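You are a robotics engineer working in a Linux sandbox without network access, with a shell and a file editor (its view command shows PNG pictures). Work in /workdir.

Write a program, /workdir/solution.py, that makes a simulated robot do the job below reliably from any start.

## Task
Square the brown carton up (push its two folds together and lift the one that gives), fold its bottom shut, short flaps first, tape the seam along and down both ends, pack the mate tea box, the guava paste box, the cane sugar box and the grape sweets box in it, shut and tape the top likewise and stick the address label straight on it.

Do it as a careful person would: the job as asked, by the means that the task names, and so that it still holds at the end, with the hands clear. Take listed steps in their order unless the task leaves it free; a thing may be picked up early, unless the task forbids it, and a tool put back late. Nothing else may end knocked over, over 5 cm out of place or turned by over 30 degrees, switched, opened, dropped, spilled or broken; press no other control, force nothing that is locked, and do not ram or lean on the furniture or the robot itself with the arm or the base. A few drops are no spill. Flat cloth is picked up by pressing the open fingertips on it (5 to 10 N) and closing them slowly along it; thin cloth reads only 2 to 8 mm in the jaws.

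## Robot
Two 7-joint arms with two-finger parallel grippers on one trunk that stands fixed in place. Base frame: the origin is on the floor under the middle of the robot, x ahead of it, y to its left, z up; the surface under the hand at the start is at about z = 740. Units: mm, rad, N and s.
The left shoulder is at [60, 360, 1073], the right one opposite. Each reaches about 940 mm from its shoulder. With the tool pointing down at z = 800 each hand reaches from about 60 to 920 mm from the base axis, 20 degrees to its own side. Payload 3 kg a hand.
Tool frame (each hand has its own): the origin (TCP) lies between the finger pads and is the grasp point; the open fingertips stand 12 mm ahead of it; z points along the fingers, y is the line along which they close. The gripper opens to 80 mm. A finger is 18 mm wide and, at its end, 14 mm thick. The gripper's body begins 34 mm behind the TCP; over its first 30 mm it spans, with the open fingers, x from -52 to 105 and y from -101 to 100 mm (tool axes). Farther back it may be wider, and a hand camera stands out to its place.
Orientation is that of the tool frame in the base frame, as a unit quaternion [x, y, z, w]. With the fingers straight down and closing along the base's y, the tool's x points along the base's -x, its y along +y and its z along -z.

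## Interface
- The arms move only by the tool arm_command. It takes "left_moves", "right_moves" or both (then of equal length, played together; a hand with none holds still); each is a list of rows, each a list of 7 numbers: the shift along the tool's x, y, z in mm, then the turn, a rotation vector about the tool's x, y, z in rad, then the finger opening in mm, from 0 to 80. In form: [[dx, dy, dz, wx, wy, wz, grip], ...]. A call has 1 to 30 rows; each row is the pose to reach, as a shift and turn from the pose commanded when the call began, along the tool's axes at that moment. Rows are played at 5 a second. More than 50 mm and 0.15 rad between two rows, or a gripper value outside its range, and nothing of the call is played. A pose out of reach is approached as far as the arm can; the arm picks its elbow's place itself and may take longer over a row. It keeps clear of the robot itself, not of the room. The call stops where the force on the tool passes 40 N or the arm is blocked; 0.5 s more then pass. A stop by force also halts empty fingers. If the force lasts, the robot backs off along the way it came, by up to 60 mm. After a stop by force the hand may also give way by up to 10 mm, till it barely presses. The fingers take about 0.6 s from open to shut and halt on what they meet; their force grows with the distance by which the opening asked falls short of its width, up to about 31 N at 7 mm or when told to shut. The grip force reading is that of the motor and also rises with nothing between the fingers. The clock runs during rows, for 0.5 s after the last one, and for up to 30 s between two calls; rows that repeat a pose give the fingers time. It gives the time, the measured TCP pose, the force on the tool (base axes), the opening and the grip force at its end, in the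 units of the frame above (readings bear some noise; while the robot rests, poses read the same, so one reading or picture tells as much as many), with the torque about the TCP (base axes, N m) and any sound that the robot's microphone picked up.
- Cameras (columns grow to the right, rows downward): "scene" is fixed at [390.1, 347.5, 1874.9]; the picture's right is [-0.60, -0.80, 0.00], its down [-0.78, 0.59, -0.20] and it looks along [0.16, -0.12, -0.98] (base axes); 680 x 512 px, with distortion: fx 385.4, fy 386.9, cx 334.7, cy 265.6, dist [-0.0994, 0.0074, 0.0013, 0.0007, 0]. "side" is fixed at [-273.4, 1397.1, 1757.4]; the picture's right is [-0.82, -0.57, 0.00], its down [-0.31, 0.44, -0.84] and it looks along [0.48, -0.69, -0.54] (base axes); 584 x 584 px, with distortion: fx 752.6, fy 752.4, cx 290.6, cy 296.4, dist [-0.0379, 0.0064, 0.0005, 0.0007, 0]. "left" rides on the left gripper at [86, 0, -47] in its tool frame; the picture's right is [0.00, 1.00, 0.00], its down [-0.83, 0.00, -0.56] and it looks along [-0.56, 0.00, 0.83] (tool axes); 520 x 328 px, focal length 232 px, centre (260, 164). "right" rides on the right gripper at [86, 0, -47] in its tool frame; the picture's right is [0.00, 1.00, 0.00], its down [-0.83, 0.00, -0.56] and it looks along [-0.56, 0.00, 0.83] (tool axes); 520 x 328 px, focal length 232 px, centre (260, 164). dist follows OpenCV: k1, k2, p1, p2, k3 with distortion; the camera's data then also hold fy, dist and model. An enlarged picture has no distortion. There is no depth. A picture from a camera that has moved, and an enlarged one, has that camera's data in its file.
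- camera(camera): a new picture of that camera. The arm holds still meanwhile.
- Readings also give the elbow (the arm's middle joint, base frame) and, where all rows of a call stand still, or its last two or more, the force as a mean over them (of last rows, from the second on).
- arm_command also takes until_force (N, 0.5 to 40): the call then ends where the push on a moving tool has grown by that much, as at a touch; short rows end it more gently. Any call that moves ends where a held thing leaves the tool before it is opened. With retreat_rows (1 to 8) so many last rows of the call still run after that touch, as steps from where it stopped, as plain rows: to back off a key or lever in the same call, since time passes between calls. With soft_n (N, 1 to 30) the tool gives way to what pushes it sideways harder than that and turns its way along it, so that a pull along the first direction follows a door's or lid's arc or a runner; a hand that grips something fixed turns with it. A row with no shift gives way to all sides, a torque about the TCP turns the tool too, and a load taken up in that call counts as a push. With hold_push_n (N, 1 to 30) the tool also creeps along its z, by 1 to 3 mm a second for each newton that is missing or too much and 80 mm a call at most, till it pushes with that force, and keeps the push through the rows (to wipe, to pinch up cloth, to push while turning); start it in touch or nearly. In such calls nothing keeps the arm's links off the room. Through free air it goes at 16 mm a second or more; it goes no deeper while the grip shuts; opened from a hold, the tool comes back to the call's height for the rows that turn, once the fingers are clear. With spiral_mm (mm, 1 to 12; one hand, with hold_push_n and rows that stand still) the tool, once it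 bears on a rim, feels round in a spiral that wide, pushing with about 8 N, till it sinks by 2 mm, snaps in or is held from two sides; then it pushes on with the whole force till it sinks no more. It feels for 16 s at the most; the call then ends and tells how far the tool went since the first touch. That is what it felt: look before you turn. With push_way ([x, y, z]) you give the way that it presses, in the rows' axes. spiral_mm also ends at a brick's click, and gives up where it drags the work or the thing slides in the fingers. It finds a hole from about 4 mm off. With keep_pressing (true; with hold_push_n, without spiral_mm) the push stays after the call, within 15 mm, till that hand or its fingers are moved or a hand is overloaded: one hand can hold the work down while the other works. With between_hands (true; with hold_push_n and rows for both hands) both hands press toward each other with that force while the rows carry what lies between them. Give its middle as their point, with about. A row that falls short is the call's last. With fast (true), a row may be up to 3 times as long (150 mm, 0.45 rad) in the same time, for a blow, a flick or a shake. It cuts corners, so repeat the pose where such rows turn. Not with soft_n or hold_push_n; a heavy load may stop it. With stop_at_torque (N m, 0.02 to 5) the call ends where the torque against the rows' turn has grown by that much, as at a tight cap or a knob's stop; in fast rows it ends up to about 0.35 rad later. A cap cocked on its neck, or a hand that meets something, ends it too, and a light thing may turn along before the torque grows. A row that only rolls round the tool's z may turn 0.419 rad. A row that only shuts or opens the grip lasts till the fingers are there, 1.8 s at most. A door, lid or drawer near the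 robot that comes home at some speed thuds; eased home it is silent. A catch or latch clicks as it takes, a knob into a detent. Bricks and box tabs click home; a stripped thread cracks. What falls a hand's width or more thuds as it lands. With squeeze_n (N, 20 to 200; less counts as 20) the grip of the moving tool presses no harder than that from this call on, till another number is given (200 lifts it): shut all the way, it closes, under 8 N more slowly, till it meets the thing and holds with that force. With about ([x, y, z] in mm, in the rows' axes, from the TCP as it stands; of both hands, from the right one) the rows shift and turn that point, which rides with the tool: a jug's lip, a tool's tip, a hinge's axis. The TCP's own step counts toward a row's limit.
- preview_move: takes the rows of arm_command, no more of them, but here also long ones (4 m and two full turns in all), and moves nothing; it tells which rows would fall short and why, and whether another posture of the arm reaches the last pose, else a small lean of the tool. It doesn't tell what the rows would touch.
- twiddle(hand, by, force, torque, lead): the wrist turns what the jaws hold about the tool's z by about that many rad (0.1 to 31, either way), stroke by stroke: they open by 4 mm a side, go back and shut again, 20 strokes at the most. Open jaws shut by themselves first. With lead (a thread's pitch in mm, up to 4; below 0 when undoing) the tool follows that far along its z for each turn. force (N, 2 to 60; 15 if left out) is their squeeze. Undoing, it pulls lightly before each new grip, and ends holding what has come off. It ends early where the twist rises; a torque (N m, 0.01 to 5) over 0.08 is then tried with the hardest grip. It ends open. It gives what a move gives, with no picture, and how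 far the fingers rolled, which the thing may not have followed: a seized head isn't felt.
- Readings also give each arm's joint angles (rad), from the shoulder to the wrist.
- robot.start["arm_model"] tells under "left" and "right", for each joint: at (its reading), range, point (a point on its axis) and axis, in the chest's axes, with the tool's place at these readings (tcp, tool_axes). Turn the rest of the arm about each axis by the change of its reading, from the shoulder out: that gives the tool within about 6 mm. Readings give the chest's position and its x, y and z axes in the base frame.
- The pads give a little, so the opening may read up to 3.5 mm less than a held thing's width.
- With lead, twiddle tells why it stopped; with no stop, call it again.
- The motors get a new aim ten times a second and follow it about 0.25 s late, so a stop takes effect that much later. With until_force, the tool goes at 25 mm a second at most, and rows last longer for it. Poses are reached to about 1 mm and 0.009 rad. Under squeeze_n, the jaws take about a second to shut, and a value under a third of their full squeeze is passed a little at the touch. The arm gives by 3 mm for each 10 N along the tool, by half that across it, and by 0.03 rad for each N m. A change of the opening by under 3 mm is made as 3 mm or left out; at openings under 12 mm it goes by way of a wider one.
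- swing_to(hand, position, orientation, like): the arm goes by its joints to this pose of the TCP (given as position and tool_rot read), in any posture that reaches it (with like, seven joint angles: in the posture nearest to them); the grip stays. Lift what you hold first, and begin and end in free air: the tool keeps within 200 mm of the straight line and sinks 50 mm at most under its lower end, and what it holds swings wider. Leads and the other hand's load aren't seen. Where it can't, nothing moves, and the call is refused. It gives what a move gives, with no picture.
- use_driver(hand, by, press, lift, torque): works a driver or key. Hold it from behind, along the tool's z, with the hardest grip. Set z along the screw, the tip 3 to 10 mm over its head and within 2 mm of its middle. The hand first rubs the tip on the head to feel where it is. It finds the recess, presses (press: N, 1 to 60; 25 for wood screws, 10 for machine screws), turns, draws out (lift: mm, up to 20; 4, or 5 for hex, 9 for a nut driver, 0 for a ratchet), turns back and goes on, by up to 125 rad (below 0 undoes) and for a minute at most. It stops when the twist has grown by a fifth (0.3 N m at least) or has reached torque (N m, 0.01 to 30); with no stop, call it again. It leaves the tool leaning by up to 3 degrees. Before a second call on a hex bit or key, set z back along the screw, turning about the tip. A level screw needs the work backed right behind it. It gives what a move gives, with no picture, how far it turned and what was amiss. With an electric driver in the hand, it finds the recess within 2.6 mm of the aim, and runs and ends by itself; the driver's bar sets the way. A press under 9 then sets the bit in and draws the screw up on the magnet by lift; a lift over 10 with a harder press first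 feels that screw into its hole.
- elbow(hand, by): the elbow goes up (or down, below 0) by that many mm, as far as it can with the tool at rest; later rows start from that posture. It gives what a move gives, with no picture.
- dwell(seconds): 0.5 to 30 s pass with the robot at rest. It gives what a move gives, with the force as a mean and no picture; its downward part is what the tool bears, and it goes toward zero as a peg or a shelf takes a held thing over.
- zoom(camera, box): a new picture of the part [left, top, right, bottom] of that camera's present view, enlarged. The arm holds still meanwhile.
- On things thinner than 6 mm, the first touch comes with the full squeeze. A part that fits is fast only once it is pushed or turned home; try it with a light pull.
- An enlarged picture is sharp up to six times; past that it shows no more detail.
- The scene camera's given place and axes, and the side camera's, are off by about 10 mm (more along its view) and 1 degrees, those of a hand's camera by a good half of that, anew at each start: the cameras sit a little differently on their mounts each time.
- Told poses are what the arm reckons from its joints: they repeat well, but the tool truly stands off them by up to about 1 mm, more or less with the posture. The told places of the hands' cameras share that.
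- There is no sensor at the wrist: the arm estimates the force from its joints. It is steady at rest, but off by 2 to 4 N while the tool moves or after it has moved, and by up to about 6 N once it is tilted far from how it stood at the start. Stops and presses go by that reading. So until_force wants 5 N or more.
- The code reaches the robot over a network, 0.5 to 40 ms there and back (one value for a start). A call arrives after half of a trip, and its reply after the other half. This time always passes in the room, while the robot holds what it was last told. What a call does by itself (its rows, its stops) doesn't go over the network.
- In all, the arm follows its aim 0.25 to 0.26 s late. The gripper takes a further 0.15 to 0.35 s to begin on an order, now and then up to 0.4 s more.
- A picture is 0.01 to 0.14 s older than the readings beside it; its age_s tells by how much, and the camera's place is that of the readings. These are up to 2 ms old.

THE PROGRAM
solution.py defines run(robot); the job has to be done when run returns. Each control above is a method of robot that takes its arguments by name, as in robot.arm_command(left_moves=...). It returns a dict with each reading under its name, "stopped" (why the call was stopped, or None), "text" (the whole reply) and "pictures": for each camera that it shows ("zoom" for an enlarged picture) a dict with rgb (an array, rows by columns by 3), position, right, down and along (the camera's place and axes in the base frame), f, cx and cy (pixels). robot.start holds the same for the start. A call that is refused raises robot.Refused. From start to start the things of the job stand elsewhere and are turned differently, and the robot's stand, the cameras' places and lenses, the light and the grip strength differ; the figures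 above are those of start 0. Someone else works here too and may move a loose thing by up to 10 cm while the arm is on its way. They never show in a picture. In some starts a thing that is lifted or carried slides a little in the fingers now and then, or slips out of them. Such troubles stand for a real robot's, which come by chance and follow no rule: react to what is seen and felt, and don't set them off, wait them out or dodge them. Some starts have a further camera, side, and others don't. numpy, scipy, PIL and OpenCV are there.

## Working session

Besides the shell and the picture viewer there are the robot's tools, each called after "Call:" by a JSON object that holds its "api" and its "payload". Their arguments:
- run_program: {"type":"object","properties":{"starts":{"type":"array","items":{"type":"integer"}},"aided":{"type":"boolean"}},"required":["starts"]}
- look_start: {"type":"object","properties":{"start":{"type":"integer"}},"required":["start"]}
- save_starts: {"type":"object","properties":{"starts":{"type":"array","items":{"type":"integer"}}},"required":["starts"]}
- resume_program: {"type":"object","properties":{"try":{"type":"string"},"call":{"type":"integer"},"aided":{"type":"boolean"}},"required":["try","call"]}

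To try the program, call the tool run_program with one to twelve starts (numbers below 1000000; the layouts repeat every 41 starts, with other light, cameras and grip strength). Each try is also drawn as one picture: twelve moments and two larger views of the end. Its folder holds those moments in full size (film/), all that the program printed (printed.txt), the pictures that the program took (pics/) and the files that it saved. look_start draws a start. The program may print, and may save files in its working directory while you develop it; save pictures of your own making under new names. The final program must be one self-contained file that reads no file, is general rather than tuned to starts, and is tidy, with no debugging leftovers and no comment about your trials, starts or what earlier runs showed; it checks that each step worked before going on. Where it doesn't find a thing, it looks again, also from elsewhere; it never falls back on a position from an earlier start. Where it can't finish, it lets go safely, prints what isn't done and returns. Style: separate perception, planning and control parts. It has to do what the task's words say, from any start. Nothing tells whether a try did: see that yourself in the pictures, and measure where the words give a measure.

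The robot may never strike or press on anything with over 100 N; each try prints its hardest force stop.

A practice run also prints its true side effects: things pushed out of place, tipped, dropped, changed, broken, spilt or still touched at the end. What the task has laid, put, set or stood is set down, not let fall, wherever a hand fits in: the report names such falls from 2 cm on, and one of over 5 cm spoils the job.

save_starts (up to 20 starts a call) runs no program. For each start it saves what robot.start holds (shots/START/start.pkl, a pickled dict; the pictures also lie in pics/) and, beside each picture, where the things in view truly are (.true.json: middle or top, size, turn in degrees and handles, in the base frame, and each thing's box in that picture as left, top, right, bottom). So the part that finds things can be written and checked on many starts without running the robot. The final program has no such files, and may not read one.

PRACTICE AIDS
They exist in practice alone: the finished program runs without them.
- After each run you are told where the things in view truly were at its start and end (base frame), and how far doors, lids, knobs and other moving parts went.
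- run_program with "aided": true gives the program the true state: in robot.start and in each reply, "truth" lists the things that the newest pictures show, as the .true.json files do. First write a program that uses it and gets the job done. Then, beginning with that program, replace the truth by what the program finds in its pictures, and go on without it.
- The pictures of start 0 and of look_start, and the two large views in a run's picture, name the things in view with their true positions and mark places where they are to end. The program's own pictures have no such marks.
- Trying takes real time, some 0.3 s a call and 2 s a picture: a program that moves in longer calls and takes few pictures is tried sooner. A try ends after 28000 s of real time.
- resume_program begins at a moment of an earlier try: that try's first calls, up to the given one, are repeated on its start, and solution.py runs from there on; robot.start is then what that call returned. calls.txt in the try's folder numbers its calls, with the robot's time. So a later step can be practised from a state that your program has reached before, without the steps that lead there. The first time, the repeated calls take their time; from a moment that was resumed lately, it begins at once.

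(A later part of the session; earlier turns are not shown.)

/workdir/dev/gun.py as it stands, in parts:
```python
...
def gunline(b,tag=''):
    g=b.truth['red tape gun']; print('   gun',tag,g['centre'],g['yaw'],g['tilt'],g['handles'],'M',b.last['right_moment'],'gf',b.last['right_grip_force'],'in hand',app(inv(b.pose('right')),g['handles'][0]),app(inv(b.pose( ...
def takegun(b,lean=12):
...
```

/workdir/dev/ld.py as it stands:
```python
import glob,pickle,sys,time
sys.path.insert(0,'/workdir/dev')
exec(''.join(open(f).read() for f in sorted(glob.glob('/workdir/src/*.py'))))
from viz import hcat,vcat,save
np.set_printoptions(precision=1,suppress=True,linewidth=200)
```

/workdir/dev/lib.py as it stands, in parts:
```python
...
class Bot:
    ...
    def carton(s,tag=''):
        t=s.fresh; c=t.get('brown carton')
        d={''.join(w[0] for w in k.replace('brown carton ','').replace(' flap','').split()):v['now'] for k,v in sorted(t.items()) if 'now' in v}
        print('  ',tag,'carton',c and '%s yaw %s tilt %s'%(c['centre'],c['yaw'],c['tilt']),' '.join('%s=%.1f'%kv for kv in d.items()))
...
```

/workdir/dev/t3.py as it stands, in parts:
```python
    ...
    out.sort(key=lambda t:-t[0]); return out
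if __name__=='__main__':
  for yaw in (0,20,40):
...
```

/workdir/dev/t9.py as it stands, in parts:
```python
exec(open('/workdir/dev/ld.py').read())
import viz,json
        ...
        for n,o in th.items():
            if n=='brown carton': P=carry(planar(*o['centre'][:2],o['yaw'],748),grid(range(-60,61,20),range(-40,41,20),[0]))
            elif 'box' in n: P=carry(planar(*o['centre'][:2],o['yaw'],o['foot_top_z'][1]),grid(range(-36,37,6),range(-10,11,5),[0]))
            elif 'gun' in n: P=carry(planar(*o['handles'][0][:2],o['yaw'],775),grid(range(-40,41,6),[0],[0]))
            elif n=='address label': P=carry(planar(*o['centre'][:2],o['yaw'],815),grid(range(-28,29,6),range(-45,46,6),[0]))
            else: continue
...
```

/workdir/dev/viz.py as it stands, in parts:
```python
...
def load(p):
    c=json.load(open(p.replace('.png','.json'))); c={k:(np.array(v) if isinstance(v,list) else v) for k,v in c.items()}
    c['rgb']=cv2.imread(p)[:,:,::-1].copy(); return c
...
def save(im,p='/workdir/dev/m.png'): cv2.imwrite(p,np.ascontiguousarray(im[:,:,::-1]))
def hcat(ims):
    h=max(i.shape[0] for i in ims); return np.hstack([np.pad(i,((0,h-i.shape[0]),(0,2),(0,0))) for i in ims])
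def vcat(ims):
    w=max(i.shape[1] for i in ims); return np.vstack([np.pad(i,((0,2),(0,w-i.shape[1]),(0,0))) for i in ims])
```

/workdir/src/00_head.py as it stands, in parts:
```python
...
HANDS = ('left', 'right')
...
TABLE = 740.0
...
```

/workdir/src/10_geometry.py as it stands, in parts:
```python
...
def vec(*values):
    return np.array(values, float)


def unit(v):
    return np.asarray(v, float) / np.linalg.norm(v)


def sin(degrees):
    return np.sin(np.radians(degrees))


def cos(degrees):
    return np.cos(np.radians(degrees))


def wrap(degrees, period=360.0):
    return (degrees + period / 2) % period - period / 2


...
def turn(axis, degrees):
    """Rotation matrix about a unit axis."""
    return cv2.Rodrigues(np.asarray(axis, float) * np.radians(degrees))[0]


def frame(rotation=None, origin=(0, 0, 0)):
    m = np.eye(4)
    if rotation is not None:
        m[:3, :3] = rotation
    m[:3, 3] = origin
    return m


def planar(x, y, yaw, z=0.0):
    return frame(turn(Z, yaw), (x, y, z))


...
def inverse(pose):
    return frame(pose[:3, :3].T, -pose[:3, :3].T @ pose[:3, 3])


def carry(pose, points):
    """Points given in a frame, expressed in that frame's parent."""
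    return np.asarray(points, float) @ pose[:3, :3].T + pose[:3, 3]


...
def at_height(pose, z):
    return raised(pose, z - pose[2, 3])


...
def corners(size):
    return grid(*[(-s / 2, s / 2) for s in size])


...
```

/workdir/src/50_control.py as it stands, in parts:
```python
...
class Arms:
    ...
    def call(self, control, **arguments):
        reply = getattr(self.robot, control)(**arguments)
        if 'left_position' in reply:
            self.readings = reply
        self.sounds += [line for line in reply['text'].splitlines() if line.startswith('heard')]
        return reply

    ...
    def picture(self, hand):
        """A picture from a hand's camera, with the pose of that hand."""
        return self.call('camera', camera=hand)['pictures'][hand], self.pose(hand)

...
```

```bash
cd /workdir; cat > src/20_shapes.py <<'E'
# ======================================================================== shapes
# A shape is a list of convex prisms, each an array of its lower and its upper ring of corners.

BOARD = 3.6                      # thickness of the carton's board
LONG, SHORT = 220.0, 150.0       # inner length and width of the carton
DEPTH = 121.0                    # between the creases of the long flaps
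STEP = 4.0                       # the short flaps are creased this much deeper
FLAP = 76.0
HALF_LONG, HALF_SHORT = LONG / 2 + BOARD, SHORT / 2 + BOARD

BOXES = {                        # colour and size, in the order of packing
    'guava paste box': ('red', (95.0, 54.0, 34.0)),
    'grape sweets box': ('purple', (95.0, 50.0, 32.0)),
    'mate tea box': ('green', (100.0, 56.0, 38.0)),
    'cane sugar box': ('yellow', (90.0, 52.0, 30.0)),
}

# The tape gun's frame: x from the middle of the handle toward the roller, y toward the roll.
GUN_HEIGHT = 58.0
GUN_ROLLER = vec(235, -33, 0)
GUN_ROLL = vec(130, 24.5, 0)
GUN_HANDLE_WIDTH = 22.0

# The label's frame: x from its free end toward the feeder.
LABEL = (114.0, 76.0, 0.4)
LABEL_HEIGHT = 75.0

TIP = 10.0                       # from the tool's origin to the fingertips
FINGER = vec(18, 14)             # width and thickness at the tip


def block(size, centre=(0, 0, 0)):
    ring = vec((-1, -1, 0), (1, -1, 0), (1, 1, 0), (-1, 1, 0))
    return np.stack([ring - Z, ring + Z]) * np.asarray(size) / 2 + centre


def span(x, y, z):
    """A block between two limits along each axis."""
    limits = vec(x, y, z)
    return block(np.ptp(limits, axis=1), limits.mean(axis=1))


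def drum(radius, height, centre, sides=16):
    angles = np.arange(sides) * 360 / sides
    ring = radius * np.c_[cos(angles), sin(angles), np.zeros(sides)]
    return np.stack([ring - Z * height / 2, ring + Z * height / 2]) + centre


def placed(pose, shape):
    return [carry(pose, prism) for prism in shape]


def edge_points(prism, count):
    """Points along all edges of a prism, as an array of edges by points."""
    lower, upper = prism
    starts = np.concatenate([lower, upper, lower])
    ends = np.concatenate([np.roll(lower, 1, 0), np.roll(upper, 1, 0), upper])
    return starts[:, None] + (ends - starts)[:, None] * np.linspace(0, 1, count)[:, None]


def outline(shape, count=5):
    return np.concatenate([edge_points(prism, count).reshape(-1, 3) for prism in shape])


def flat_carton_shape():
    """Origin under the middle of the lower long wall; its own fold lies toward +y."""
    x = DEPTH / 2 + FLAP
    return [span((-x, x), (-LONG / 2 - SHORT, LONG / 2), (0, 2 * BOARD + 1))]


def gun_shape():
    return [span((-60, 70), (-11, 11), (-15, 15)), drum(55, 50, GUN_ROLL),
            span((70, 247), (-46, 0), (-GUN_HEIGHT / 2, GUN_HEIGHT / 2))]


def gun_red_shape():
    return [span((-60, 70), (-11, 11), (-15, 15)), drum(38, 1, GUN_ROLL + 26 * Z)]


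def feeder_shape():
    return [span((-34, 86), (-59, 59), (-LABEL_HEIGHT, 0)), block(LABEL)]


def finger_shape(opening):
    """Both fingers, in the tool's frame."""
    inner = opening / 2
    prisms = []
    for side in (1, -1):
        ring = vec((-9, 0, 0), (9, 0, 0), (9, side, 0), (-9, side, 0))
        prisms.append(np.stack([ring * (1, 14, 1) + (0, side * inner, TIP),
                                ring * (1.2, 26, 1) + (0, side * inner, -34)]))
    return prisms


def hand_body_shape():
    """The gripper's body, its plug, its camera and the wrist, in the tool's frame."""
    return [span((-20, 20), (-102, 102), (-100, -34)), span((-55, -20), (-17, 17), (-88, -50)),
            span((20, 112), (-17, 17), (-90, -55)), drum(48, 150, (0, 0, -175), 8)]


@dataclass
class Carton:
    """The squared carton.

    Its frame lies in its middle, with y along the long walls and z toward the end being worked on.
    Flaps are listed for the sides +x, -x, +y and -y: 0 is in line with the wall, 90 is shut.
    """
    frame: np.ndarray
    skew: float = 0.0
    flaps: tuple = (0, 0, 0, 0)
    other_flaps: tuple = (0, 0, 0, 0)

    def shape(self):
        slant = vec(cos(self.skew), sin(self.skew), 0)
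        sides = [(SHORT / 2 * slant, Y, LONG, DEPTH / 2), (-SHORT / 2 * slant, -Y, LONG, DEPTH / 2),
                 (LONG / 2 * Y, -slant, SHORT, DEPTH / 2 - STEP), (-LONG / 2 * Y, slant, SHORT, DEPTH / 2 - STEP)]
        prisms = []
        for (middle, along, length, reach), flap, other in zip(sides, self.flaps, self.other_flaps):
            wall = frame(np.c_[np.cross(along, Z), along, Z], middle)
            prisms.append(carry(wall, span((0, BOARD), (-length / 2, length / 2), (-reach, reach))))
            for end, angle in ((1, flap), (-1, other)):
                hinge = wall @ frame(turn(Y, -end * angle), (BOARD / 2, 0, end * reach))
                prisms.append(carry(hinge, block((BOARD, length - 4, FLAP), (0, 0, end * FLAP / 2))))
        return placed(self.frame, prisms)

    @property
    def ground(self):
        """For a standing carton: its frame lowered to the floor, so that heights stay as they are."""
        return at_height(self.frame, 0)

    @property
    def crease(self):
        """For a standing carton: the height of the upper long flaps' creases."""
        return self.frame[2, 3] + DEPTH / 2


OPEN, SHUT = (0, 0, 0, 0), (90, 90, 90, 90)


def standing_carton(x, y, yaw, shut_below, flaps=OPEN):
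    height = TABLE + DEPTH / 2 + (0.5 if shut_below else FLAP + 0.5)
    return Carton(planar(x, y, yaw, height), 0.0, flaps, SHUT if shut_below else OPEN)


def lying_carton(x, y, yaw, skew=0.0, shut_behind=False):
    """The carton on a long wall; `yaw` is the way from the worked end to the other one."""
    pose = planar(x, y, yaw, TABLE + SHORT / 2 * cos(skew) + BOARD) @ frame(turn(Y, -90))
    return Carton(pose, skew, OPEN, SHUT if shut_behind else OPEN)


E
cat > src/30_perception.py <<'E'
# ======================================================================== perception

# Colours as log(red / green), log(blue / green) under white light.
COLOURS = {
    'table': (-0.21, 0.19), 'brown': (0.21, -0.28), 'red': (1.0, -0.1),
    'green': (-0.5, -0.65), 'yellow': (0.23, -1.0), 'purple': (0.39, 0.49),
}
AREA = vec((280, 1120), (-800, 820))     # the x and y limits of all that is looked at


def lookup(image, uv, outside=0.0):
    """Interpolated values of an image at pixel positions of any shape."""
    flat = uv.reshape(-1, 2).astype(np.float32)
    padded = np.resize(flat, (-(-len(flat) // 512), 512, 2))
    values = cv2.remap(image, padded, None, cv2.INTER_LINEAR, borderValue=(outside,) * 3)
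    return values.reshape(-1, *image.shape[2:])[:len(flat)].reshape(uv.shape[:-1] + image.shape[2:])


def plane_points(z, cell, area=AREA):
    xs, ys = (np.arange(low, high, cell) for low, high in area)
    return np.stack(np.broadcast_arrays(xs[:, None], ys[None], z), -1)


@dataclass
class Lens:
    """What is learnt about a hand's camera: the error of its mount and its colour cast."""
    error: np.ndarray = field(default_factory=lambda: np.zeros(6))
    cast: np.ndarray = field(default_factory=lambda: np.zeros(2))

    def correction(self):
        return frame(cv2.Rodrigues(np.radians(self.error[3:]))[0], self.error[:3])


class View:
    """One picture of a hand's camera."""

    def __init__(self, picture, tool, opening, lens):
        self.lens = lens
        self.told = frame(np.c_[picture['right'], picture['down'], picture['along']], picture['position'])
        self.focal, self.centre = picture['f'], vec(picture['cx'], picture['cy']) - 0.5
        self.rgb = np.asarray(picture['rgb'], np.float32)
        logs = np.log(cv2.GaussianBlur(self.rgb, (0, 0), 0.8) + 6)
        self.chroma = logs[..., [0, 2]] - logs[..., [1]]
        self.brightness = logs[..., 1]
        self.tints = {}
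        fingers = self.silhouette(placed(tool, finger_shape(opening)))
        self.clear = 1 - cv2.dilate(fingers, np.ones((31, 31), np.uint8)).astype(np.float32)

    @property
    def pose(self):
        return self.told @ self.lens.correction()

    def project(self, points):
        """Pixel positions; points behind the camera land far outside the picture."""
        local = carry(inverse(self.pose), points)
        uv = self.centre + self.focal * local[..., :2] / np.maximum(local[..., 2:], 1)
        return np.where(local[..., 2:] > 12, uv, -9999.0)

    def sample(self, image, points):
        return lookup(image, self.project(points))

    def silhouette(self, shape, scale=1):
        mask = np.zeros(np.multiply(self.rgb.shape[:2], scale), np.uint8)
        for prism in shape:
            uv = self.project(edge_points(prism, 9)).reshape(-1, 2)
            uv = (uv[uv[:, 0] > -9999] + 0.5) * scale - 0.5
            if len(uv) > 2:
                cv2.fillConvexPoly(mask, cv2.convexHull(np.round(uv * 8).astype(np.int32)), 1, shift=3)
        return mask

    def tint(self, colour):
        """How well each pixel matches a colour, from 0 to 1."""
        if colour not in self.tints:
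            chroma = self.chroma - self.lens.cast
            if colour == 'other':
                match = 1 - self.tint('table')
            elif colour == 'white':
                level = np.median(self.brightness[self.tint('table') > 0.5]) if self.tint('table').max() > 0.5 else 4.5
                match = np.clip((self.brightness - level) / 0.3 - 0.7, 0, 1) * (np.hypot(*chroma.T).T < 0.15)
            else:
                full = np.linalg.norm(COLOURS[colour])
                hue = unit(COLOURS[colour])
                strength, off = chroma @ hue, np.abs(chroma @ vec(-hue[1], hue[0]))
                match = (np.clip((strength - min(0.35 * full, 0.2)) / 0.09, 0, 1)
                         * np.clip((0.06 + 0.3 * strength - off) / 0.07, 0, 1))
                if colour == 'brown':
                    match *= np.clip((0.75 - strength) / 0.1, 0, 1)
            self.tints[colour] = match.astype(np.float32)
        return self.tints[colour]


def learn_colour_cast(views):
    """The table fills most of the views, and its colour is known."""
    chroma = np.concatenate([view.chroma[::4, ::4].reshape(-1, 2) for view in views])
    table = np.array(COLOURS['table'])
    for _ in range(5):
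        table = np.median(chroma[np.linalg.norm(chroma - table, axis=1) < 0.17], axis=0)
    views[0].lens.cast = table - COLOURS['table']


def learn_mounts(views, lenses):
    """Find the errors of the cameras' mounts: the rays to one point must meet, from whatever pose."""
    cell = 1.25
    points = plane_points(TABLE, cell)
    sift, matcher = cv2.SIFT_create(1200, contrastThreshold=0.02), cv2.BFMatcher()
    found = []
    for view in views:
        uv = view.project(points)
        near = np.linalg.norm(points - view.pose[:3, 3], axis=-1) < 750
        mask = cv2.erode(((lookup(view.clear, uv) > 0.99) & near).astype(np.uint8), np.ones((15, 15), np.uint8))
        keys, marks = sift.detectAndCompute(lookup(view.rgb.mean(-1), uv).astype(np.uint8), mask)
        if len(keys) > 10:
            spots = (np.array([key.pt[::-1] for key in keys]) - 0.25) * cell + AREA[:, 0]
            rays = carry(inverse(view.pose), np.c_[spots, np.full(len(keys), TABLE)])
            found.append((view, rays / np.linalg.norm(rays, axis=1)[:, None], marks))
    pairs = []
    for (a, rays_a, marks_a), (b, rays_b, marks_b) in itertools.combinations(found, 2):
        good = [m for m, n in matcher.knnMatch(marks_a, marks_b, k=2) if m.distance < 0.75 * n.distance]
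        if good:
            pairs.append((a, b, rays_a[[m.queryIdx for m in good]], rays_b[[m.trainIdx for m in good]]))

    def misses(errors):
        for lens, error in zip(lenses, errors.reshape(-1, 6)):
            lens.error = error
        poses = {view: view.pose for view in views}
        out = []
        for a, b, rays_a, rays_b in pairs:
            base = unit(poses[b][:3, 3] - poses[a][:3, 3])
            plane_a, plane_b = np.cross(base, rays_a @ poses[a][:3, :3].T), np.cross(base, rays_b @ poses[b][:3, :3].T)
            out.append(np.cross(plane_a, plane_b) @ base / np.sqrt(np.sum(plane_a ** 2 + plane_b ** 2, 1)) * a.focal)
        return np.concatenate(out + [errors / np.tile([12, 12, 12, 1.5, 1.5, 1.5], len(lenses))])

    errors = np.zeros(6 * len(lenses))
    for scale in (4, 1, 0.4) if pairs else ():
        errors = least_squares(misses, errors, loss='cauchy', f_scale=scale, max_nfev=25).x
    return int(np.sum(np.abs(misses(errors)) < 1))


def overhead(views, colour, z, cell, area=AREA):
    """For the cells of a level plane: the summed match of a colour, and how many views see the cell."""
    points = plane_points(z, cell, area)
    match, seen = np.zeros((2, *points.shape[:2]), np.float32)
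    for view in views:
        uv = view.project(points)
        clear = lookup(view.clear, uv)
        match += lookup(view.tint(colour), uv) * clear
        seen += clear
    return match, seen


def search(views, colour, z, shape, yaws, area=AREA, cell=4.0):
    """Where, and turned how, a shape's top best covers a colour: x, y, yaw and a score up to 1."""
    match, seen = overhead(views, colour, z, cell, area)
    evidence = match / np.maximum(seen, 1)
    radius = int(np.linalg.norm(outline(shape)[:, :2], axis=1).max() / cell) + 6
    best = (0, 0, 0, -1)
    for yaw in yaws:
        inside = np.zeros((2 * radius + 1,) * 2, np.uint8)
        for prism in placed(planar(0, 0, yaw), shape):
            cv2.fillConvexPoly(inside, np.round((prism[1, :, 1::-1] / cell + radius) * 8).astype(np.int32), 1, shift=3)
        rim = cv2.dilate(inside, np.ones((9, 9), np.uint8)) - inside
        score = cv2.filter2D(evidence, -1, inside / inside.sum() - 0.7 * rim / rim.sum(), borderType=cv2.BORDER_CONSTANT)
        at = np.unravel_index(score.argmax(), score.shape)
        if score[at] > best[3]:
            best = (*(area[:, 0] + cell * np.array(at)), yaw, score[at])
    return vec(*best)


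def contour(view, shape, points):
    """Which of a shape's edge points lie on its silhouette, with their outward normals."""
    uv = view.project(points)
    along = np.gradient(uv, axis=1)
    length = np.linalg.norm(along, axis=-1)
    normal = along[..., ::-1] * (1, -1) / np.maximum(length, 1e-6)[..., None]
    mask = view.silhouette(shape, 3).astype(np.float32)
    ahead, behind = (lookup(mask, (uv + d * normal + 0.5) * 3 - 0.5) for d in (0.8, -0.8))
    normal *= np.sign(behind - ahead)[..., None]
    chosen = (np.abs(behind - ahead) > 0.9) & (length > 0.7) & (length < 200)
    chosen &= np.minimum(*(lookup(view.clear, uv + d * normal) for d in (3, -3))) > 0.99
    chosen[:, [0, -1]] = False
    return chosen, uv[chosen], normal[chosen], np.minimum(length[chosen], 12)


def edge_offsets(view, colour, uv, normal, reach):
    """Along each normal: how far off the border of the colour lies, and whether there is one."""
    steps = np.arange(-reach - 3, reach + 3.25, 0.5)
    line = uv[:, None] + normal[:, None] * steps[:, None]
    rgb, match = lookup(view.rgb, line), lookup(view.tint(colour), line)
    contrast = np.linalg.norm(rgb[:, 8:-4] - rgb[:, 4:-8], axis=-1)
    border = np.clip(np.maximum(match[:, :-12], match[:, 2:-10]) - np.maximum(match[:, 12:], match[:, 11:-1]), 0, 1)
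    border *= lookup(view.clear, line[:, 12:]) * lookup(view.clear, line[:, :-12])
    offsets = steps[6:-6]
    peak = np.argmax(np.minimum(contrast, 60) * border / (1 + (offsets / reach) ** 2) + contrast * border / 50, axis=1)
    rows = np.arange(len(uv))
    window = np.abs(offsets - offsets[peak, None]) <= 1.5
    strongest = np.max(contrast * window, axis=1, keepdims=True)
    weight = window * np.maximum(contrast - 0.6 * strongest, 0) + 1e-9 * window
    return weight @ offsets / weight.sum(1), (border[rows, peak] > 0.4) & (contrast[rows, peak] > 6)


@dataclass
class Fit:
    values: np.ndarray
    support: float      # share of the visible silhouette along which the picture has an edge
    length: float       # of that part of the silhouette, in pixels


def fit(views, colour, shape_of, start, slack, reaches=(14, 10, 6, 4, 3, 2)):
    """Adjust a shape's parameters until its silhouette lies on the border of a colour in all views."""
    def points_of(values):
        return np.concatenate([edge_points(prism, 14) for prism in shape_of(values)])

    start, slack = np.array(start, float), np.array(slack, float)
    values, agreed, visible = start.copy(), 0.0, 0.0
    for reach in reaches:
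        shape, points = shape_of(values), points_of(values)
        nudged = [points_of(values + 0.2 * step) for step in np.eye(len(values))]
        slopes, offsets, weights, visible = [np.zeros((0, len(values)))], [[]], [[]], 0.0
        for view in views:
            chosen, uv, normal, length = contour(view, shape, points)
            if len(uv):
                offset, found = edge_offsets(view, colour, uv, normal, reach)
                slope = [np.sum((view.project(other[chosen]) - uv) * normal, 1) / 0.2 for other in nudged]
                slopes.append(np.transpose(slope)[found])
                offsets.append(offset[found])
                weights.append(length[found])
                visible += length.sum()
        slopes, offsets, weights = map(np.concatenate, (slopes, offsets, weights))
        step = np.zeros(len(values))
        for scale in np.geomspace(reach, 0.2 * reach + 0.1, 5):
            trust = weights / 4 / (1 + ((offsets - slopes @ step) / scale) ** 2) ** 2
            step = np.linalg.solve(slopes.T * trust @ slopes + np.diag(slack ** -2),
                                   slopes.T * trust @ offsets + (start - values) / slack ** 2)
        values += step
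        agreed = weights[np.abs(offsets - slopes @ step) < 1.2].sum()
    return Fit(values, agreed / max(visible, 1), agreed)


E
cat > dev/t10.py <<'E'
exec(open('/workdir/dev/ld.py').read())
def survey(d):
    raw,truth,arm=pickle.load(open(d+'/survey.pkl','rb')); L={h:Lens() for h in HANDS}
    views=[View(p,P,80,L[h]) for h,p,P in raw]
    for h in HANDS: learn_colour_cast([v for v in views if v.lens is L[h]])
    t=time.time(); n=learn_mounts(views,list(L.values())); print(d,n,'%.1fs'%(time.time()-t),*[(l.error,(l.cast*100).round()) for l in L.values()])
    return views,truth
def draw(v,shape,im=None,k=1):
    im=v.rgb.astype(np.uint8).copy() if im is None else im
    m=v.silhouette(shape,k); im[(m-cv2.erode(m,np.ones((3,3),np.uint8)))>0]=(255,255,0); return im
if __name__=='__main__':
  for d in sorted(glob.glob('runs/050_*')):
    views,truth=survey(d); out=[]
    def rep(n,f,t,p=180): out.append('%s %s %.1f s%.2f/%d'%(n,f.values[:2]-t[:2],wrap(f.values[2]-t[2],p),f.support,f.length))
    t0=time.time()
    o=truth['brown carton']; sh=flat_carton_shape(); F=planar(*o['centre'][:2],o['yaw']+90)
    f=fit(views,'brown',lambda v:placed(planar(*v,TABLE),sh),[*o['centre'][:2]+vec(4,-5),o['yaw']+92],[20,20,10]); rep('flat',f,[*o['centre'][:2],o['yaw']+90])
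    for n,(c,size) in BOXES.items():
        o=truth[n]; g=search(views,c,TABLE+size[2],[block(size)],range(0,180,6)); f=fit(views,'other',lambda v:placed(planar(*v,TABLE+size[2]/2),[block(size)]),g[:3],[10,10,10],(6,4,3,2)); rep(c+'%.2f'%g[3],f,[*o['centre'][:2],o['yaw']])
    o=truth['red tape gun']; sh=gun_red_shape(); g=search(views,'red',790,sh,range(0,360,6)); f=fit(views,'red',lambda v:placed(planar(*v,769),sh),g[:3],[10,10,10],(8,6,4,3,2)); rep('gun%.2f'%g[3],f,[*o['handles'][0][:2],o['yaw']],360)
    o=truth['address label']; sh=[block(LABEL)]; g=search(views,'white',815,sh,range(0,180,6),vec((400,900),(-700,-250))); f=fit(views,'white',lambda v:placed(planar(*v,815),sh),g[:3],[10,10,10],(6,4,3,2)); rep('label%.2f'%g[3],f,[*o['centre'][:2],o['yaw']+90])
    print('   ',' | '.join(out),'%.1fs'%(time.time()-t0))
E
python3 dev/t10.py
```

```text
runs/050_start0 693 3.1s (array([ 1.5, -0.7,  8.3,  0.8, -0.3, -0.1]), array([3., 1.])) (array([-3. , -1.4,  6.7, -0.1, -0.4, -0.2]), array([-1.,  1.]))
    flat [-2.7 -1.7] 0.8 s0.69/2863 | red0.58 [-0.3 -1.2] 0.4 s0.55/439 | purple0.53 [-0.9 -0.6] 0.0 s0.87/592 | green0.54 [-0.4 -0.4] -0.3 s0.85/726 | yellow0.75 [-0.7 -0.2] -0.8 s0.96/722 | gun0.73 [-0.3  0.3] 1.1 s0.92/1362 | label0.88 [-0.4  1.3] -0.1 s0.96/1778 1.2s
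runs/050_start13 883 3.7s (array([ 1. , -0.5, -5.8,  0.5,  0.5, -0.4]), array([ 2., -1.])) (array([ 1.2, -2.2, -5.7, -0.2,  0.2,  0.1]), array([ 1., -1.]))
    flat [-1.  -2.2] 0.5 s0.72/2812 | red0.65 [1.1 0.3] 0.1 s0.90/726 | purple0.48 [ 0.5 -0.2] -0.5 s0.83/826 | green0.50 [ 1.8 -0.6] -0.2 s0.82/768 | yellow0.77 [ 0.8 -0.9] -0.1 s0.92/915 | gun0.72 [ 1.1 -1.1] 1.2 s0.96/978 | label0.85 [ 0.1 -0.5] 0.1 s0.95/1717 1.2s
runs/050_start27 585 3.6s (array([-0.4, -0.3, -3.7, -0.5, -0.8, -0.3]), array([ 3., -5.])) (array([-0.7,  1.8, -2.5,  0.2, -0.4,  0.1]), array([ 6., -5.]))
    flat [ 3.  -0.8] 0.1 s0.67/2406 | red0.61 [ 1.3 -1.1] 0.2 s0.89/612 | purple0.70 [ 0.3 -0.9] -0.5 s0.79/495 | green0.57 [ 1.7 -0.7] 0.1 s0.94/838 | yellow0.77 [ 1.3 -0.4] 0.1 s0.93/669 | gun0.70 [ 0.9 -0.3] -0.4 s0.84/890 | label0.87 [0.1 0. ] 0.2 s0.98/1750 1.1s
runs/050_start39 684 2.9s (array([ 0.1, -2.1,  5.3, -0.1,  0.5,  0.2]), array([ 6., -4.])) (array([-1.9,  1.4, -5.5, -0.4, -0.2, -0. ]), array([4., 0.]))
    flat [ 1.2 -0.3] -0.4 s0.71/2760 | red0.65 [-1.3 -0.6] 0.2 s0.96/779 | purple0.57 [-1.   0.4] 0.6 s0.92/491 | green0.49 [-0.9 -0.3] -0.1 s0.86/951 | yellow0.75 [-2.   0.6] 0.2 s0.96/669 | gun0.72 [ 0.9 -0.2] 1.0 s0.93/998 | label0.90 [ 1.1 -0.7] 0.0 s0.94/1633 1.1s
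runs/050_start7 874 3.2s (array([ 3.9, -3.8, -4.1,  0.2, -0.2,  0.9]), array([ 2., -5.])) (array([-1.2, -3.5, -3.1,  0.1,  0.5,  0.7]), array([ 1., -4.]))
    flat [-1.1 -1.4] -0.0 s0.67/2825 | red0.63 [-0.1 -0.3] 0.2 s0.85/845 | purple0.52 [-0.4 -0.3] -0.3 s0.85/682 | green0.52 [-0.3 -0.1] -0.3 s0.82/912 | yellow0.73 [-0.5  0.1] 0.2 s0.93/950 | gun0.74 [-1.2  1. ] -0.5 s0.93/745 | label0.90 [-3.1  0.4] -0.0 s0.96/1761 1.1s
runs/050_start8 694 3.1s (array([ 5. , -0.7, -5.7,  0.9, -0.1,  0.5]), array([-4.,  1.])) (array([ -5.3,  -1.8, -10.2,   1.2,   0.7,  -0. ]), array([-5.,  0.]))
    flat [-0.4  0.2] 0.8 s0.62/2359 | red0.64 [-0.7 -0.2] -0.3 s0.91/913 | purple0.50 [-0.7  0.4] 0.7 s0.83/392 | green0.58 [-1.  -0.6] -0.1 s0.88/906 | yellow0.77 [-1.8 -0.1] -0.5 s0.89/635 | gun0.76 [4.7 1.2] 2.1 s0.89/941 | label0.86 [2.4 1.3] 0.2 s0.92/1637 1.1s
```

```bash
cd /workdir; cat > dev/t11.py <<'E'
exec(open('/workdir/dev/t10.py').read().split("if __name__")[0])
def orth(v,F,z,x,y,k):
    P=carry(F,plane_points(0,1/k,vec(x,y))); P[...,2]=z; im=v.sample(v.rgb,P).astype(np.uint8)
    for gx in range(-300,300,10):
        if x[0]<=gx<x[1]: im[int((gx-x[0])*k),:(14 if gx%50==0 else 6)]=(255,255,0)
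        if y[0]<=gx<y[1]: im[:(14 if gx%50==0 else 6),int((gx-y[0])*k)]=(255,255,0)
    return im
views,truth=survey('runs/050_start7'); o=truth['brown carton']; c=carry(planar(*o['centre'][:2],o['yaw']+90),(0,-75,0))
f=fit(views,'brown',lambda v:lying_carton(*v,-88).shape(),[*c[:2],o['yaw']+90],[20,20,10]); print(f,c)
F=planar(*f.values); sh=lying_carton(*f.values,-88).shape()
ims=[]
for v in views[-2:]:
    im=cv2.resize(v.rgb.astype(np.uint8),None,fx=3,fy=3,interpolation=cv2.INTER_CUBIC); m=v.silhouette(sh,3); im=draw(v,sh,im,3); r=cv2.boundingRect(m); ims.append(im[max(0,r[1]-10):r[1]+r[3]+10,max(0,r[0]-10):r[0]+r[2]+10])
o=truth['red tape gun']; G=planar(*o['handles'][0][:2],o['yaw'])
save(vcat([hcat(ims),hcat([orth(views[7],G,784,(-80,90),(-50,50),3),orth(views[7],G,796,(50,260),(-60,100),2.5),orth(views[3],G,796,(50,260),(-60,100),2.5)])]))
for d in sorted(glob.glob('runs/050_*')):
    views,truth=survey(d); o=truth['brown carton']; c=carry(planar(*o['centre'][:2],o['yaw']+90),(0,-75,0))
    f=fit(views,'brown',lambda v:lying_carton(*v,-88).shape(),[*c[:2],o['yaw']+90],[20,20,10]); print(f.values-[*c[:2],o['yaw']+90],f.support)
E
python3 dev/t11.py | grep -v ^runs
```

```text
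Fit(values=array([619.7, -86.5,  -6.9]), support=np.float64(0.8540196440688771), length=np.float64(5260.793809424706)) [620.9 -86.4   0. ]
[-0.8 -0.2  0.2] 0.909622147399467
[ 0.4 -1.4  0.1] 0.8451380615679978
[ 0.7 -0.3  0.5] 0.915020363462291
[-0.  -0.5 -0.2] 0.8926519359709557
[-1.2 -0.   0.1] 0.8540196440688771
[ 0.3 -0.3  0.6] 0.8602987009863186
```

View /workdir/dev/m.png

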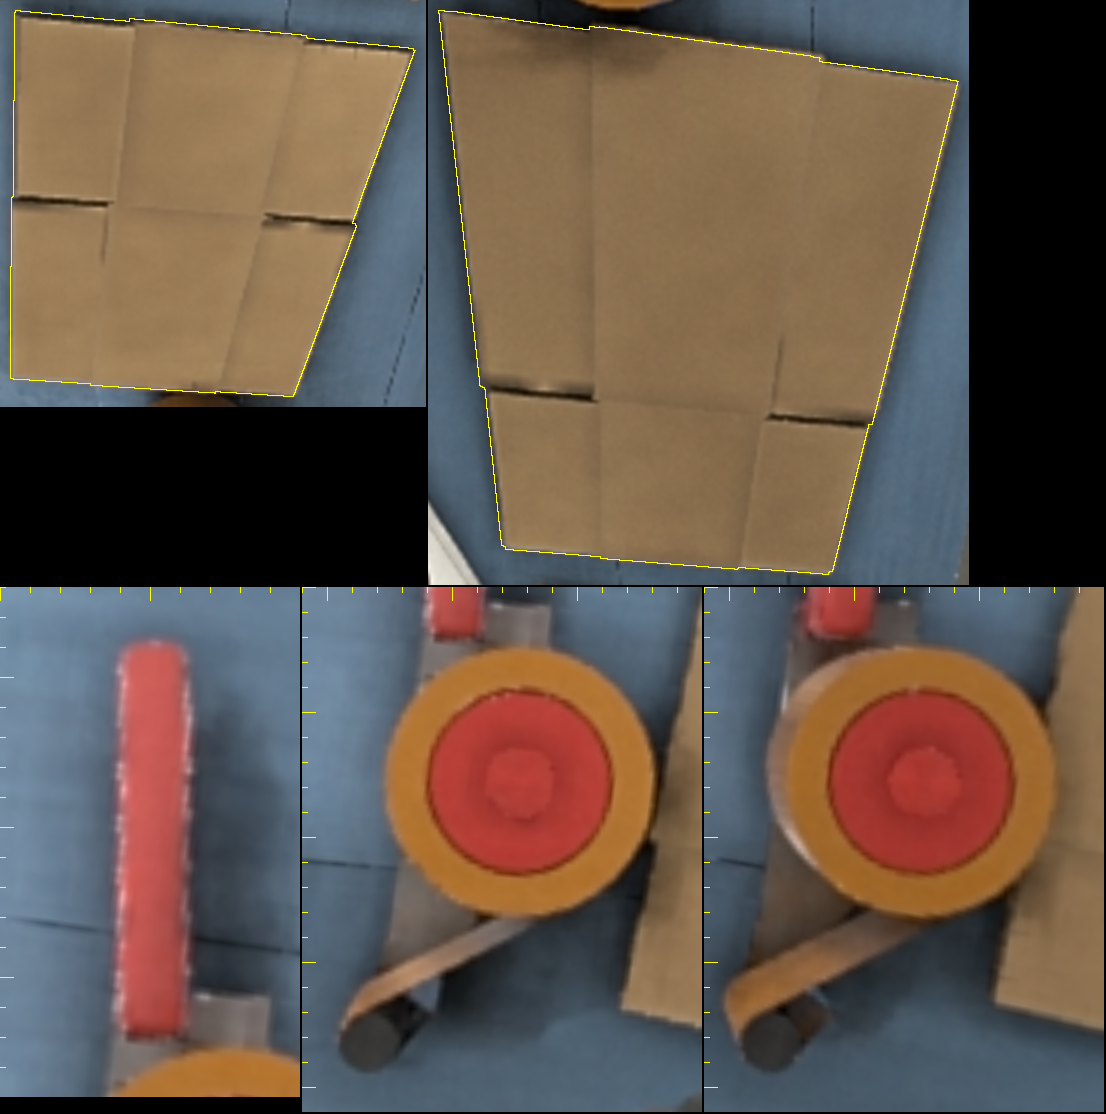

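```bash
cd /workdir; cut -c1-200 runs/034_start0/printed.txt | sed 's/| L F[^|]*|/|/' | head -20; cut -c1-200 runs/035_start0/printed.txt | sed 's/| L F[^|]*|/|/'| sed -n 3,14p; grep -h "^#" runs/042_start0/printed.txt | cut -c1-220; cat > dev/t12.py <<'E'
exec(open('/workdir/dev/t10.py').read().split("if __name__")[0])
for d in sorted(glob.glob('runs/050_*')):
    views,truth=survey(d); o=truth['red tape gun']
    f=fit(views,'red',lambda v:placed(planar(*v[:3],769),[span((v[3],70),(-v[8],v[8]),(-15,v[9])),drum(v[4],1,v[5:8],24)]),[*o['handles'][0][:2],o['yaw'],-61,37,128,26,27,11,15],[10,10,10]+[5]*7,(4,3,2,2)); print(f.values[:3]-[*o['handles'][0][:2],o['yaw']],f.values[3:],f.support)
E
python3 dev/t12.py | grep -v ^runs
```

```text
#3 free roller[598.5 -77.2 877.5] F[ 0.2  1.8 -4.4] M0.13 w22.0 | [521.0, 58.0, 876.0] y-90 t90 bb=90 fb=90 lb=90 rb=90 
#4 11 roller[597.1 -69.4 877.7] F[ 0.6 -1.3 -5.7] M-0.19 w22.0 | [521.0, 58.0, 876.0] y-90 t90 bb=90 fb=90 lb=90 rb=90 
#5 8 roller[598.  -69.5 875.6] F[ 0.7 -4.6 -4.7] M-0.54 w22.0 | [521.0, 58.0, 876.0] y-90 t90 bb=90 fb=90 lb=90 rb=90 
#6 5 roller[598.1 -67.8 875.5] F[ 0.9 -5.8 -4.7] M-0.62 w22.1 | [521.0, 58.0, 876.0] y-90 t90 bb=90 fb=90 lb=90 rb=90 
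#7 2 roller[598.7 -64.9 875.1] F[-0.9 -5.2 -3.5] M-0.82 w22.4 | [521.0, 58.0, 876.0] y-90 t90 bb=90 fb=90 lb=90 rb=90 
#8 896 roller[597.5 -63.8 892.1] F[-0.1 -4.  -6.7] M-0.76 w22.5 | [521.0, 58.0, 876.0] y-90 t90 bb=90 fb=90 lb=90 rb=90  heard: rip
#9 914 roller[598.  -62.7 910.1] F[-0.4 -5.5 -6.4] M-0.76 w22.6 | [521.0, 58.0, 877.0] y-90 t90 bb=90 fb=90 lb=90 rb=90  heard: rip
#10 930 roller[597.4 -61.8 926.5] F[ 0.6 -4.7 -6.5] M-0.73 w22.8 | [521.0, 58.0, 877.0] y-90 t90 bb=90 fb=90 lb=90 rb=90 
#11 over roller[597.5 -48.1 955.6] F[-0.2 -0.4 -5.8] M0.14 w22.0 | [521.0, 58.0, 876.0] y-90 t90 bb=90 fb=90 lb=90 rb=90  heard: rip
#12 951 roller[598.2 -47.  952.6] F[1.3 0.2 0.3] M0.36 w22.0 | [521.0, 58.0, 876.0] y-90 t90 bb=90 fb=90 lb=90 rb=90  heard: rip
#13 949 roller[598.1 -46.9 952.6] F[ 1.  -0.4  5.2] M0.39 w22.0 | [521.0, 58.0, 876.0] y-90 t90 bb=90 fb=90 lb=90 rb=90 
#14 947 roller[598.6 -46.4 952.5] F[ 1.2 -1.   8.9] M0.49 w22.0 | [521.0, 58.0, 876.0] y-90 t90 bb=90 fb=90 lb=90 rb=90 
#15 40 roller[598.2 -14.4 952.4] F[ 0.4 -2.1  7.5] M0.58 w22.0 | [521.0, 58.0, 876.0] y-90 t90 bb=90 fb=90 lb=90 rb=90  heard: rip
#16 70 roller[598.4  15.3 952.3] F[ 2.1 -1.1  8.3] M0.48 w22.0 | [521.0, 58.0, 876.0] y-90 t90 bb=90 fb=90 lb=90 rb=90  heard: rip
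#17 let go roller[598.9  16.7 952.5] F[-0.6 -1.  10.6] M0.59 w22.0 | [521.0, 58.0, 876.0] y-90 t90 bb=90 fb=90 lb=90 rb=90 
#19 120 roller[598.8  63.2 952.2] F[-0.5 -3.  11.8] M0.08 w22.0 | [521.0, 58.0, 876.0] y-90 t90 bb=90 fb=90 lb=90 rb=90  heard: rip, rip, rip
#20 170 roller[598.1 111.8 947.1] F[-1.3  0.2 -0.4] M-0.21 w22.8 | [520.0, 58.0, 876.0] y-90 t90 bb=90 fb=90 lb=90 rb=90  heard: rip, rip
#21 218 roller[597.4 160.4 947.4] F[ 0.2  0.  -2.3] M-0.07 w22.4 | [520.0, 58.0, 876.0] y-90 t90 bb=90 fb=90 lb=90 rb=90  heard: rip, rip, rip
#22 round roller[597.8 188.4 924.3] F[-0.5  0.5 -4.9] M0.59 w22.0 | [520.0, 58.0, 876.0] y-90 t90 bb=90 fb=90 lb=90 rb=90 
[ 1.   1.2  0.2  0.7 -2.   1.2 -2.5] [218.0, -76.0, 1100.0]
[-0.2  0.4  0.8  1.9 -0.4  0.9 -0.8] [255.9, 341.1, 1334.0]
#3 held roller[597.9 188.1 924.8] F[ 1.7  1.1 -4.9] M0.49 w22.0 | [521.0, 58.0, 876.0] y-90 t90 bb=90 fb=90 lb=90 rb=90 
#5 9 roller[597.7 182.2 923.2] F[-0.7  7.2 -5.6] M0.83 w22.0 | [521.0, 56.0, 876.0] y-90 t90 bb=90 fb=90 lb=90 rb=90  heard: rip
#6 5 roller[596.3 180.3 922.8] F[ 1.   9.3 -4.1] M0.93 w22.1 | [520.0, 55.0, 876.0] y-90 t90 bb=90 fb=90 lb=90 rb=90 
#7 2 roller[596.6 176.9 921.8] F[-0.3  7.7 -4.1] M1.02 w22.6 | [520.0, 55.0, 876.0] y-90 t90 bb=90 fb=90 lb=90 rb=90  heard: rip
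#8 905 roller[596.5 176.8 902.6] F[-0.4 10.3 -5.3] M0.94 w22.6 | [520.0, 55.0, 876.0] y-90 t90 bb=90 fb=90 lb=90 rb=90  heard: rip
#9 885 roller[596.4 176.7 882.3] F[ 0.3  9.9 -2.7] M0.91 w22.6 | [520.0, 55.0, 876.0] y-90 t90 bb=90 fb=90 lb=90 rb=90 
#10 875 roller[596.7 176.8 872.8] F[-0.5  6.7 -4.3] M1.01 w22.6 | [520.0, 55.0, 876.0] y-90 t90 bb=90 fb=90 lb=90 rb=90 
#11 -55 roller[597.3 176.5 874.9] F[ 1.8  1.9 -4.4] M0.42 w22.6 | [520.0, 55.0, 876.0] y-90 t90 bb=90 fb=90 lb=90 rb=90 
#12 -40 roller[595.5 181.3 873.4] F[-0.5 10.1 -6.5] M0.67 w22.6 | [520.0, 54.0, 876.0] y-90 t90 bb=90 fb=90 lb=90 rb=90 
#13 off roller[597.6 200.9 874.5] F[ 1.1  1.1 -3.9] M0.42 w22.6 | [520.0, 54.0, 876.0] y-90 t90 bb=90 fb=90 lb=90 rb=90 
#14 off roller[597.8 213.9 870.7] F[ 1.1  1.4 -4.6] M0.47 w22.6 | [520.0, 54.0, 876.0] y-90 t90 bb=90 fb=90 lb=90 rb=90 
#5 over R[ 560.2   79.3 1048.4] F[ 0.9 -0.1 -1.3] w0.3 L[ 480.4  519.8 1209.5] F[-1.   0.  -1.4]| label [560.0, 111.0, 997.0] yaw 0.0 tilt 60 size [76.0, 114.0, 0.0] z [949.0, 1046.0] 
#7 (47, 82) R[ 560.2   79.4 1030.1] F[ 1.6  1.6 -0.4] w0.3 L[ 480.4  519.8 1209.5] F[-1.1  0.2 -1.5]| label [560.0, 117.0, 983.0] yaw 0.0 tilt 52 size [76.0, 114.0, 0.0] z [938.0, 1027.0] 
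#9 (70, 60) R[ 560.1   56.1 1007.9] F[-0.5  0.1 -0.1] w0.3 L[ 480.5  519.8 1209.5] F[-0.9  0.2 -1.3]| label [560.0, 103.0, 972.0] yaw 0.0 tilt 35 size [76.0, 114.0, 0.0] z [938.0, 1005.0] 
#11 (84, 40) R[560.1  42.7 988. ] F[ 0.3  2.3 -1.3] w0.3 L[ 480.5  519.7 1209.5] F[-1.1  0.1 -1.3]| label [560.0, 93.0, 962.0] yaw 0.0 tilt 23 size [76.0, 114.0, 0.0] z [938.0, 986.0] 
#13 (91, 20) R[560.   35.5 971. ] F[1.6 0.9 4.9] w0.3 L[ 480.4  519.8 1209.5] F[-0.7  0.2 -1.3]| label [560.0, 87.0, 953.0] yaw 0.0 tilt 1 size [76.0, 114.0, 0.0] z [938.0, 968.0] 
#15 (93.5, 11) R[561.1  31.  966. ] F[ 1.5 -4.6 14.5] w1.7 L[ 480.2  519.6 1209.7] F[-0.8  0.2 -1.3]| label [561.0, 85.0, 951.0] yaw 0.0 tilt 1 size [76.0, 114.0, 0.0] z [938.0, 963.0] 
#17 open R[561.   32.4 970.6] F[ 3.   1.2 -1. ] w20.3 L[ 480.5  519.8 1209.5] F[-0.4  0.  -1.5]| label [561.0, 80.0, 950.0] yaw 1.0 tilt 0 size [76.0, 114.0, 0.0] z [938.0, 962.0] 
#19 back R[560.1  14.2 983.2] F[ 1.2  1.8 -3.4] w20.3 L[ 480.5  519.7 1209.5] F[-0.6  0.2 -1.3]| label [553.0, 55.0, 957.0] yaw 10.0 tilt 0 size [76.0, 114.0, 0.0] z [939.0, 976.0] 
#21 away R[ 559.9  -35.8 1082.7] F[ 1.9 -0.8 -1.4] w20.3 L[ 480.6  519.7 1209.4] F[-0.7  0.7 -0.8]| label [543.0, 25.0, 939.0] yaw 14.0 tilt 0 size [76.0, 114.0, 0.0] z [939.0, 940.0] 
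[ 1.   0.2 -0.2] [-60.6  37.  128.   26.   27.   10.2  15.5] 0.913359668963317
[ 1.8 -1.2  0.6] [-60.5  37.1 128.2  26.   27.1  11.3  11.8] 0.973006545333589
[ 2.3  0.8 -0.2] [-62.   37.  128.   26.   27.   10.4  12.8] 0.894730887750955
[ 1.2 -0.5 -0.3] [-60.7  37.  128.   26.   27.   11.8  11.1] 0.9844711166584735
[-0.6  0.9 -0.4] [-61.9  37.  128.   26.   27.   11.4  11.9] 0.9166300352495307
[3.  0.6 0.6] [-59.6  39.3 129.8  27.4  27.8  11.7  15.5] 0.8793610333441819
```

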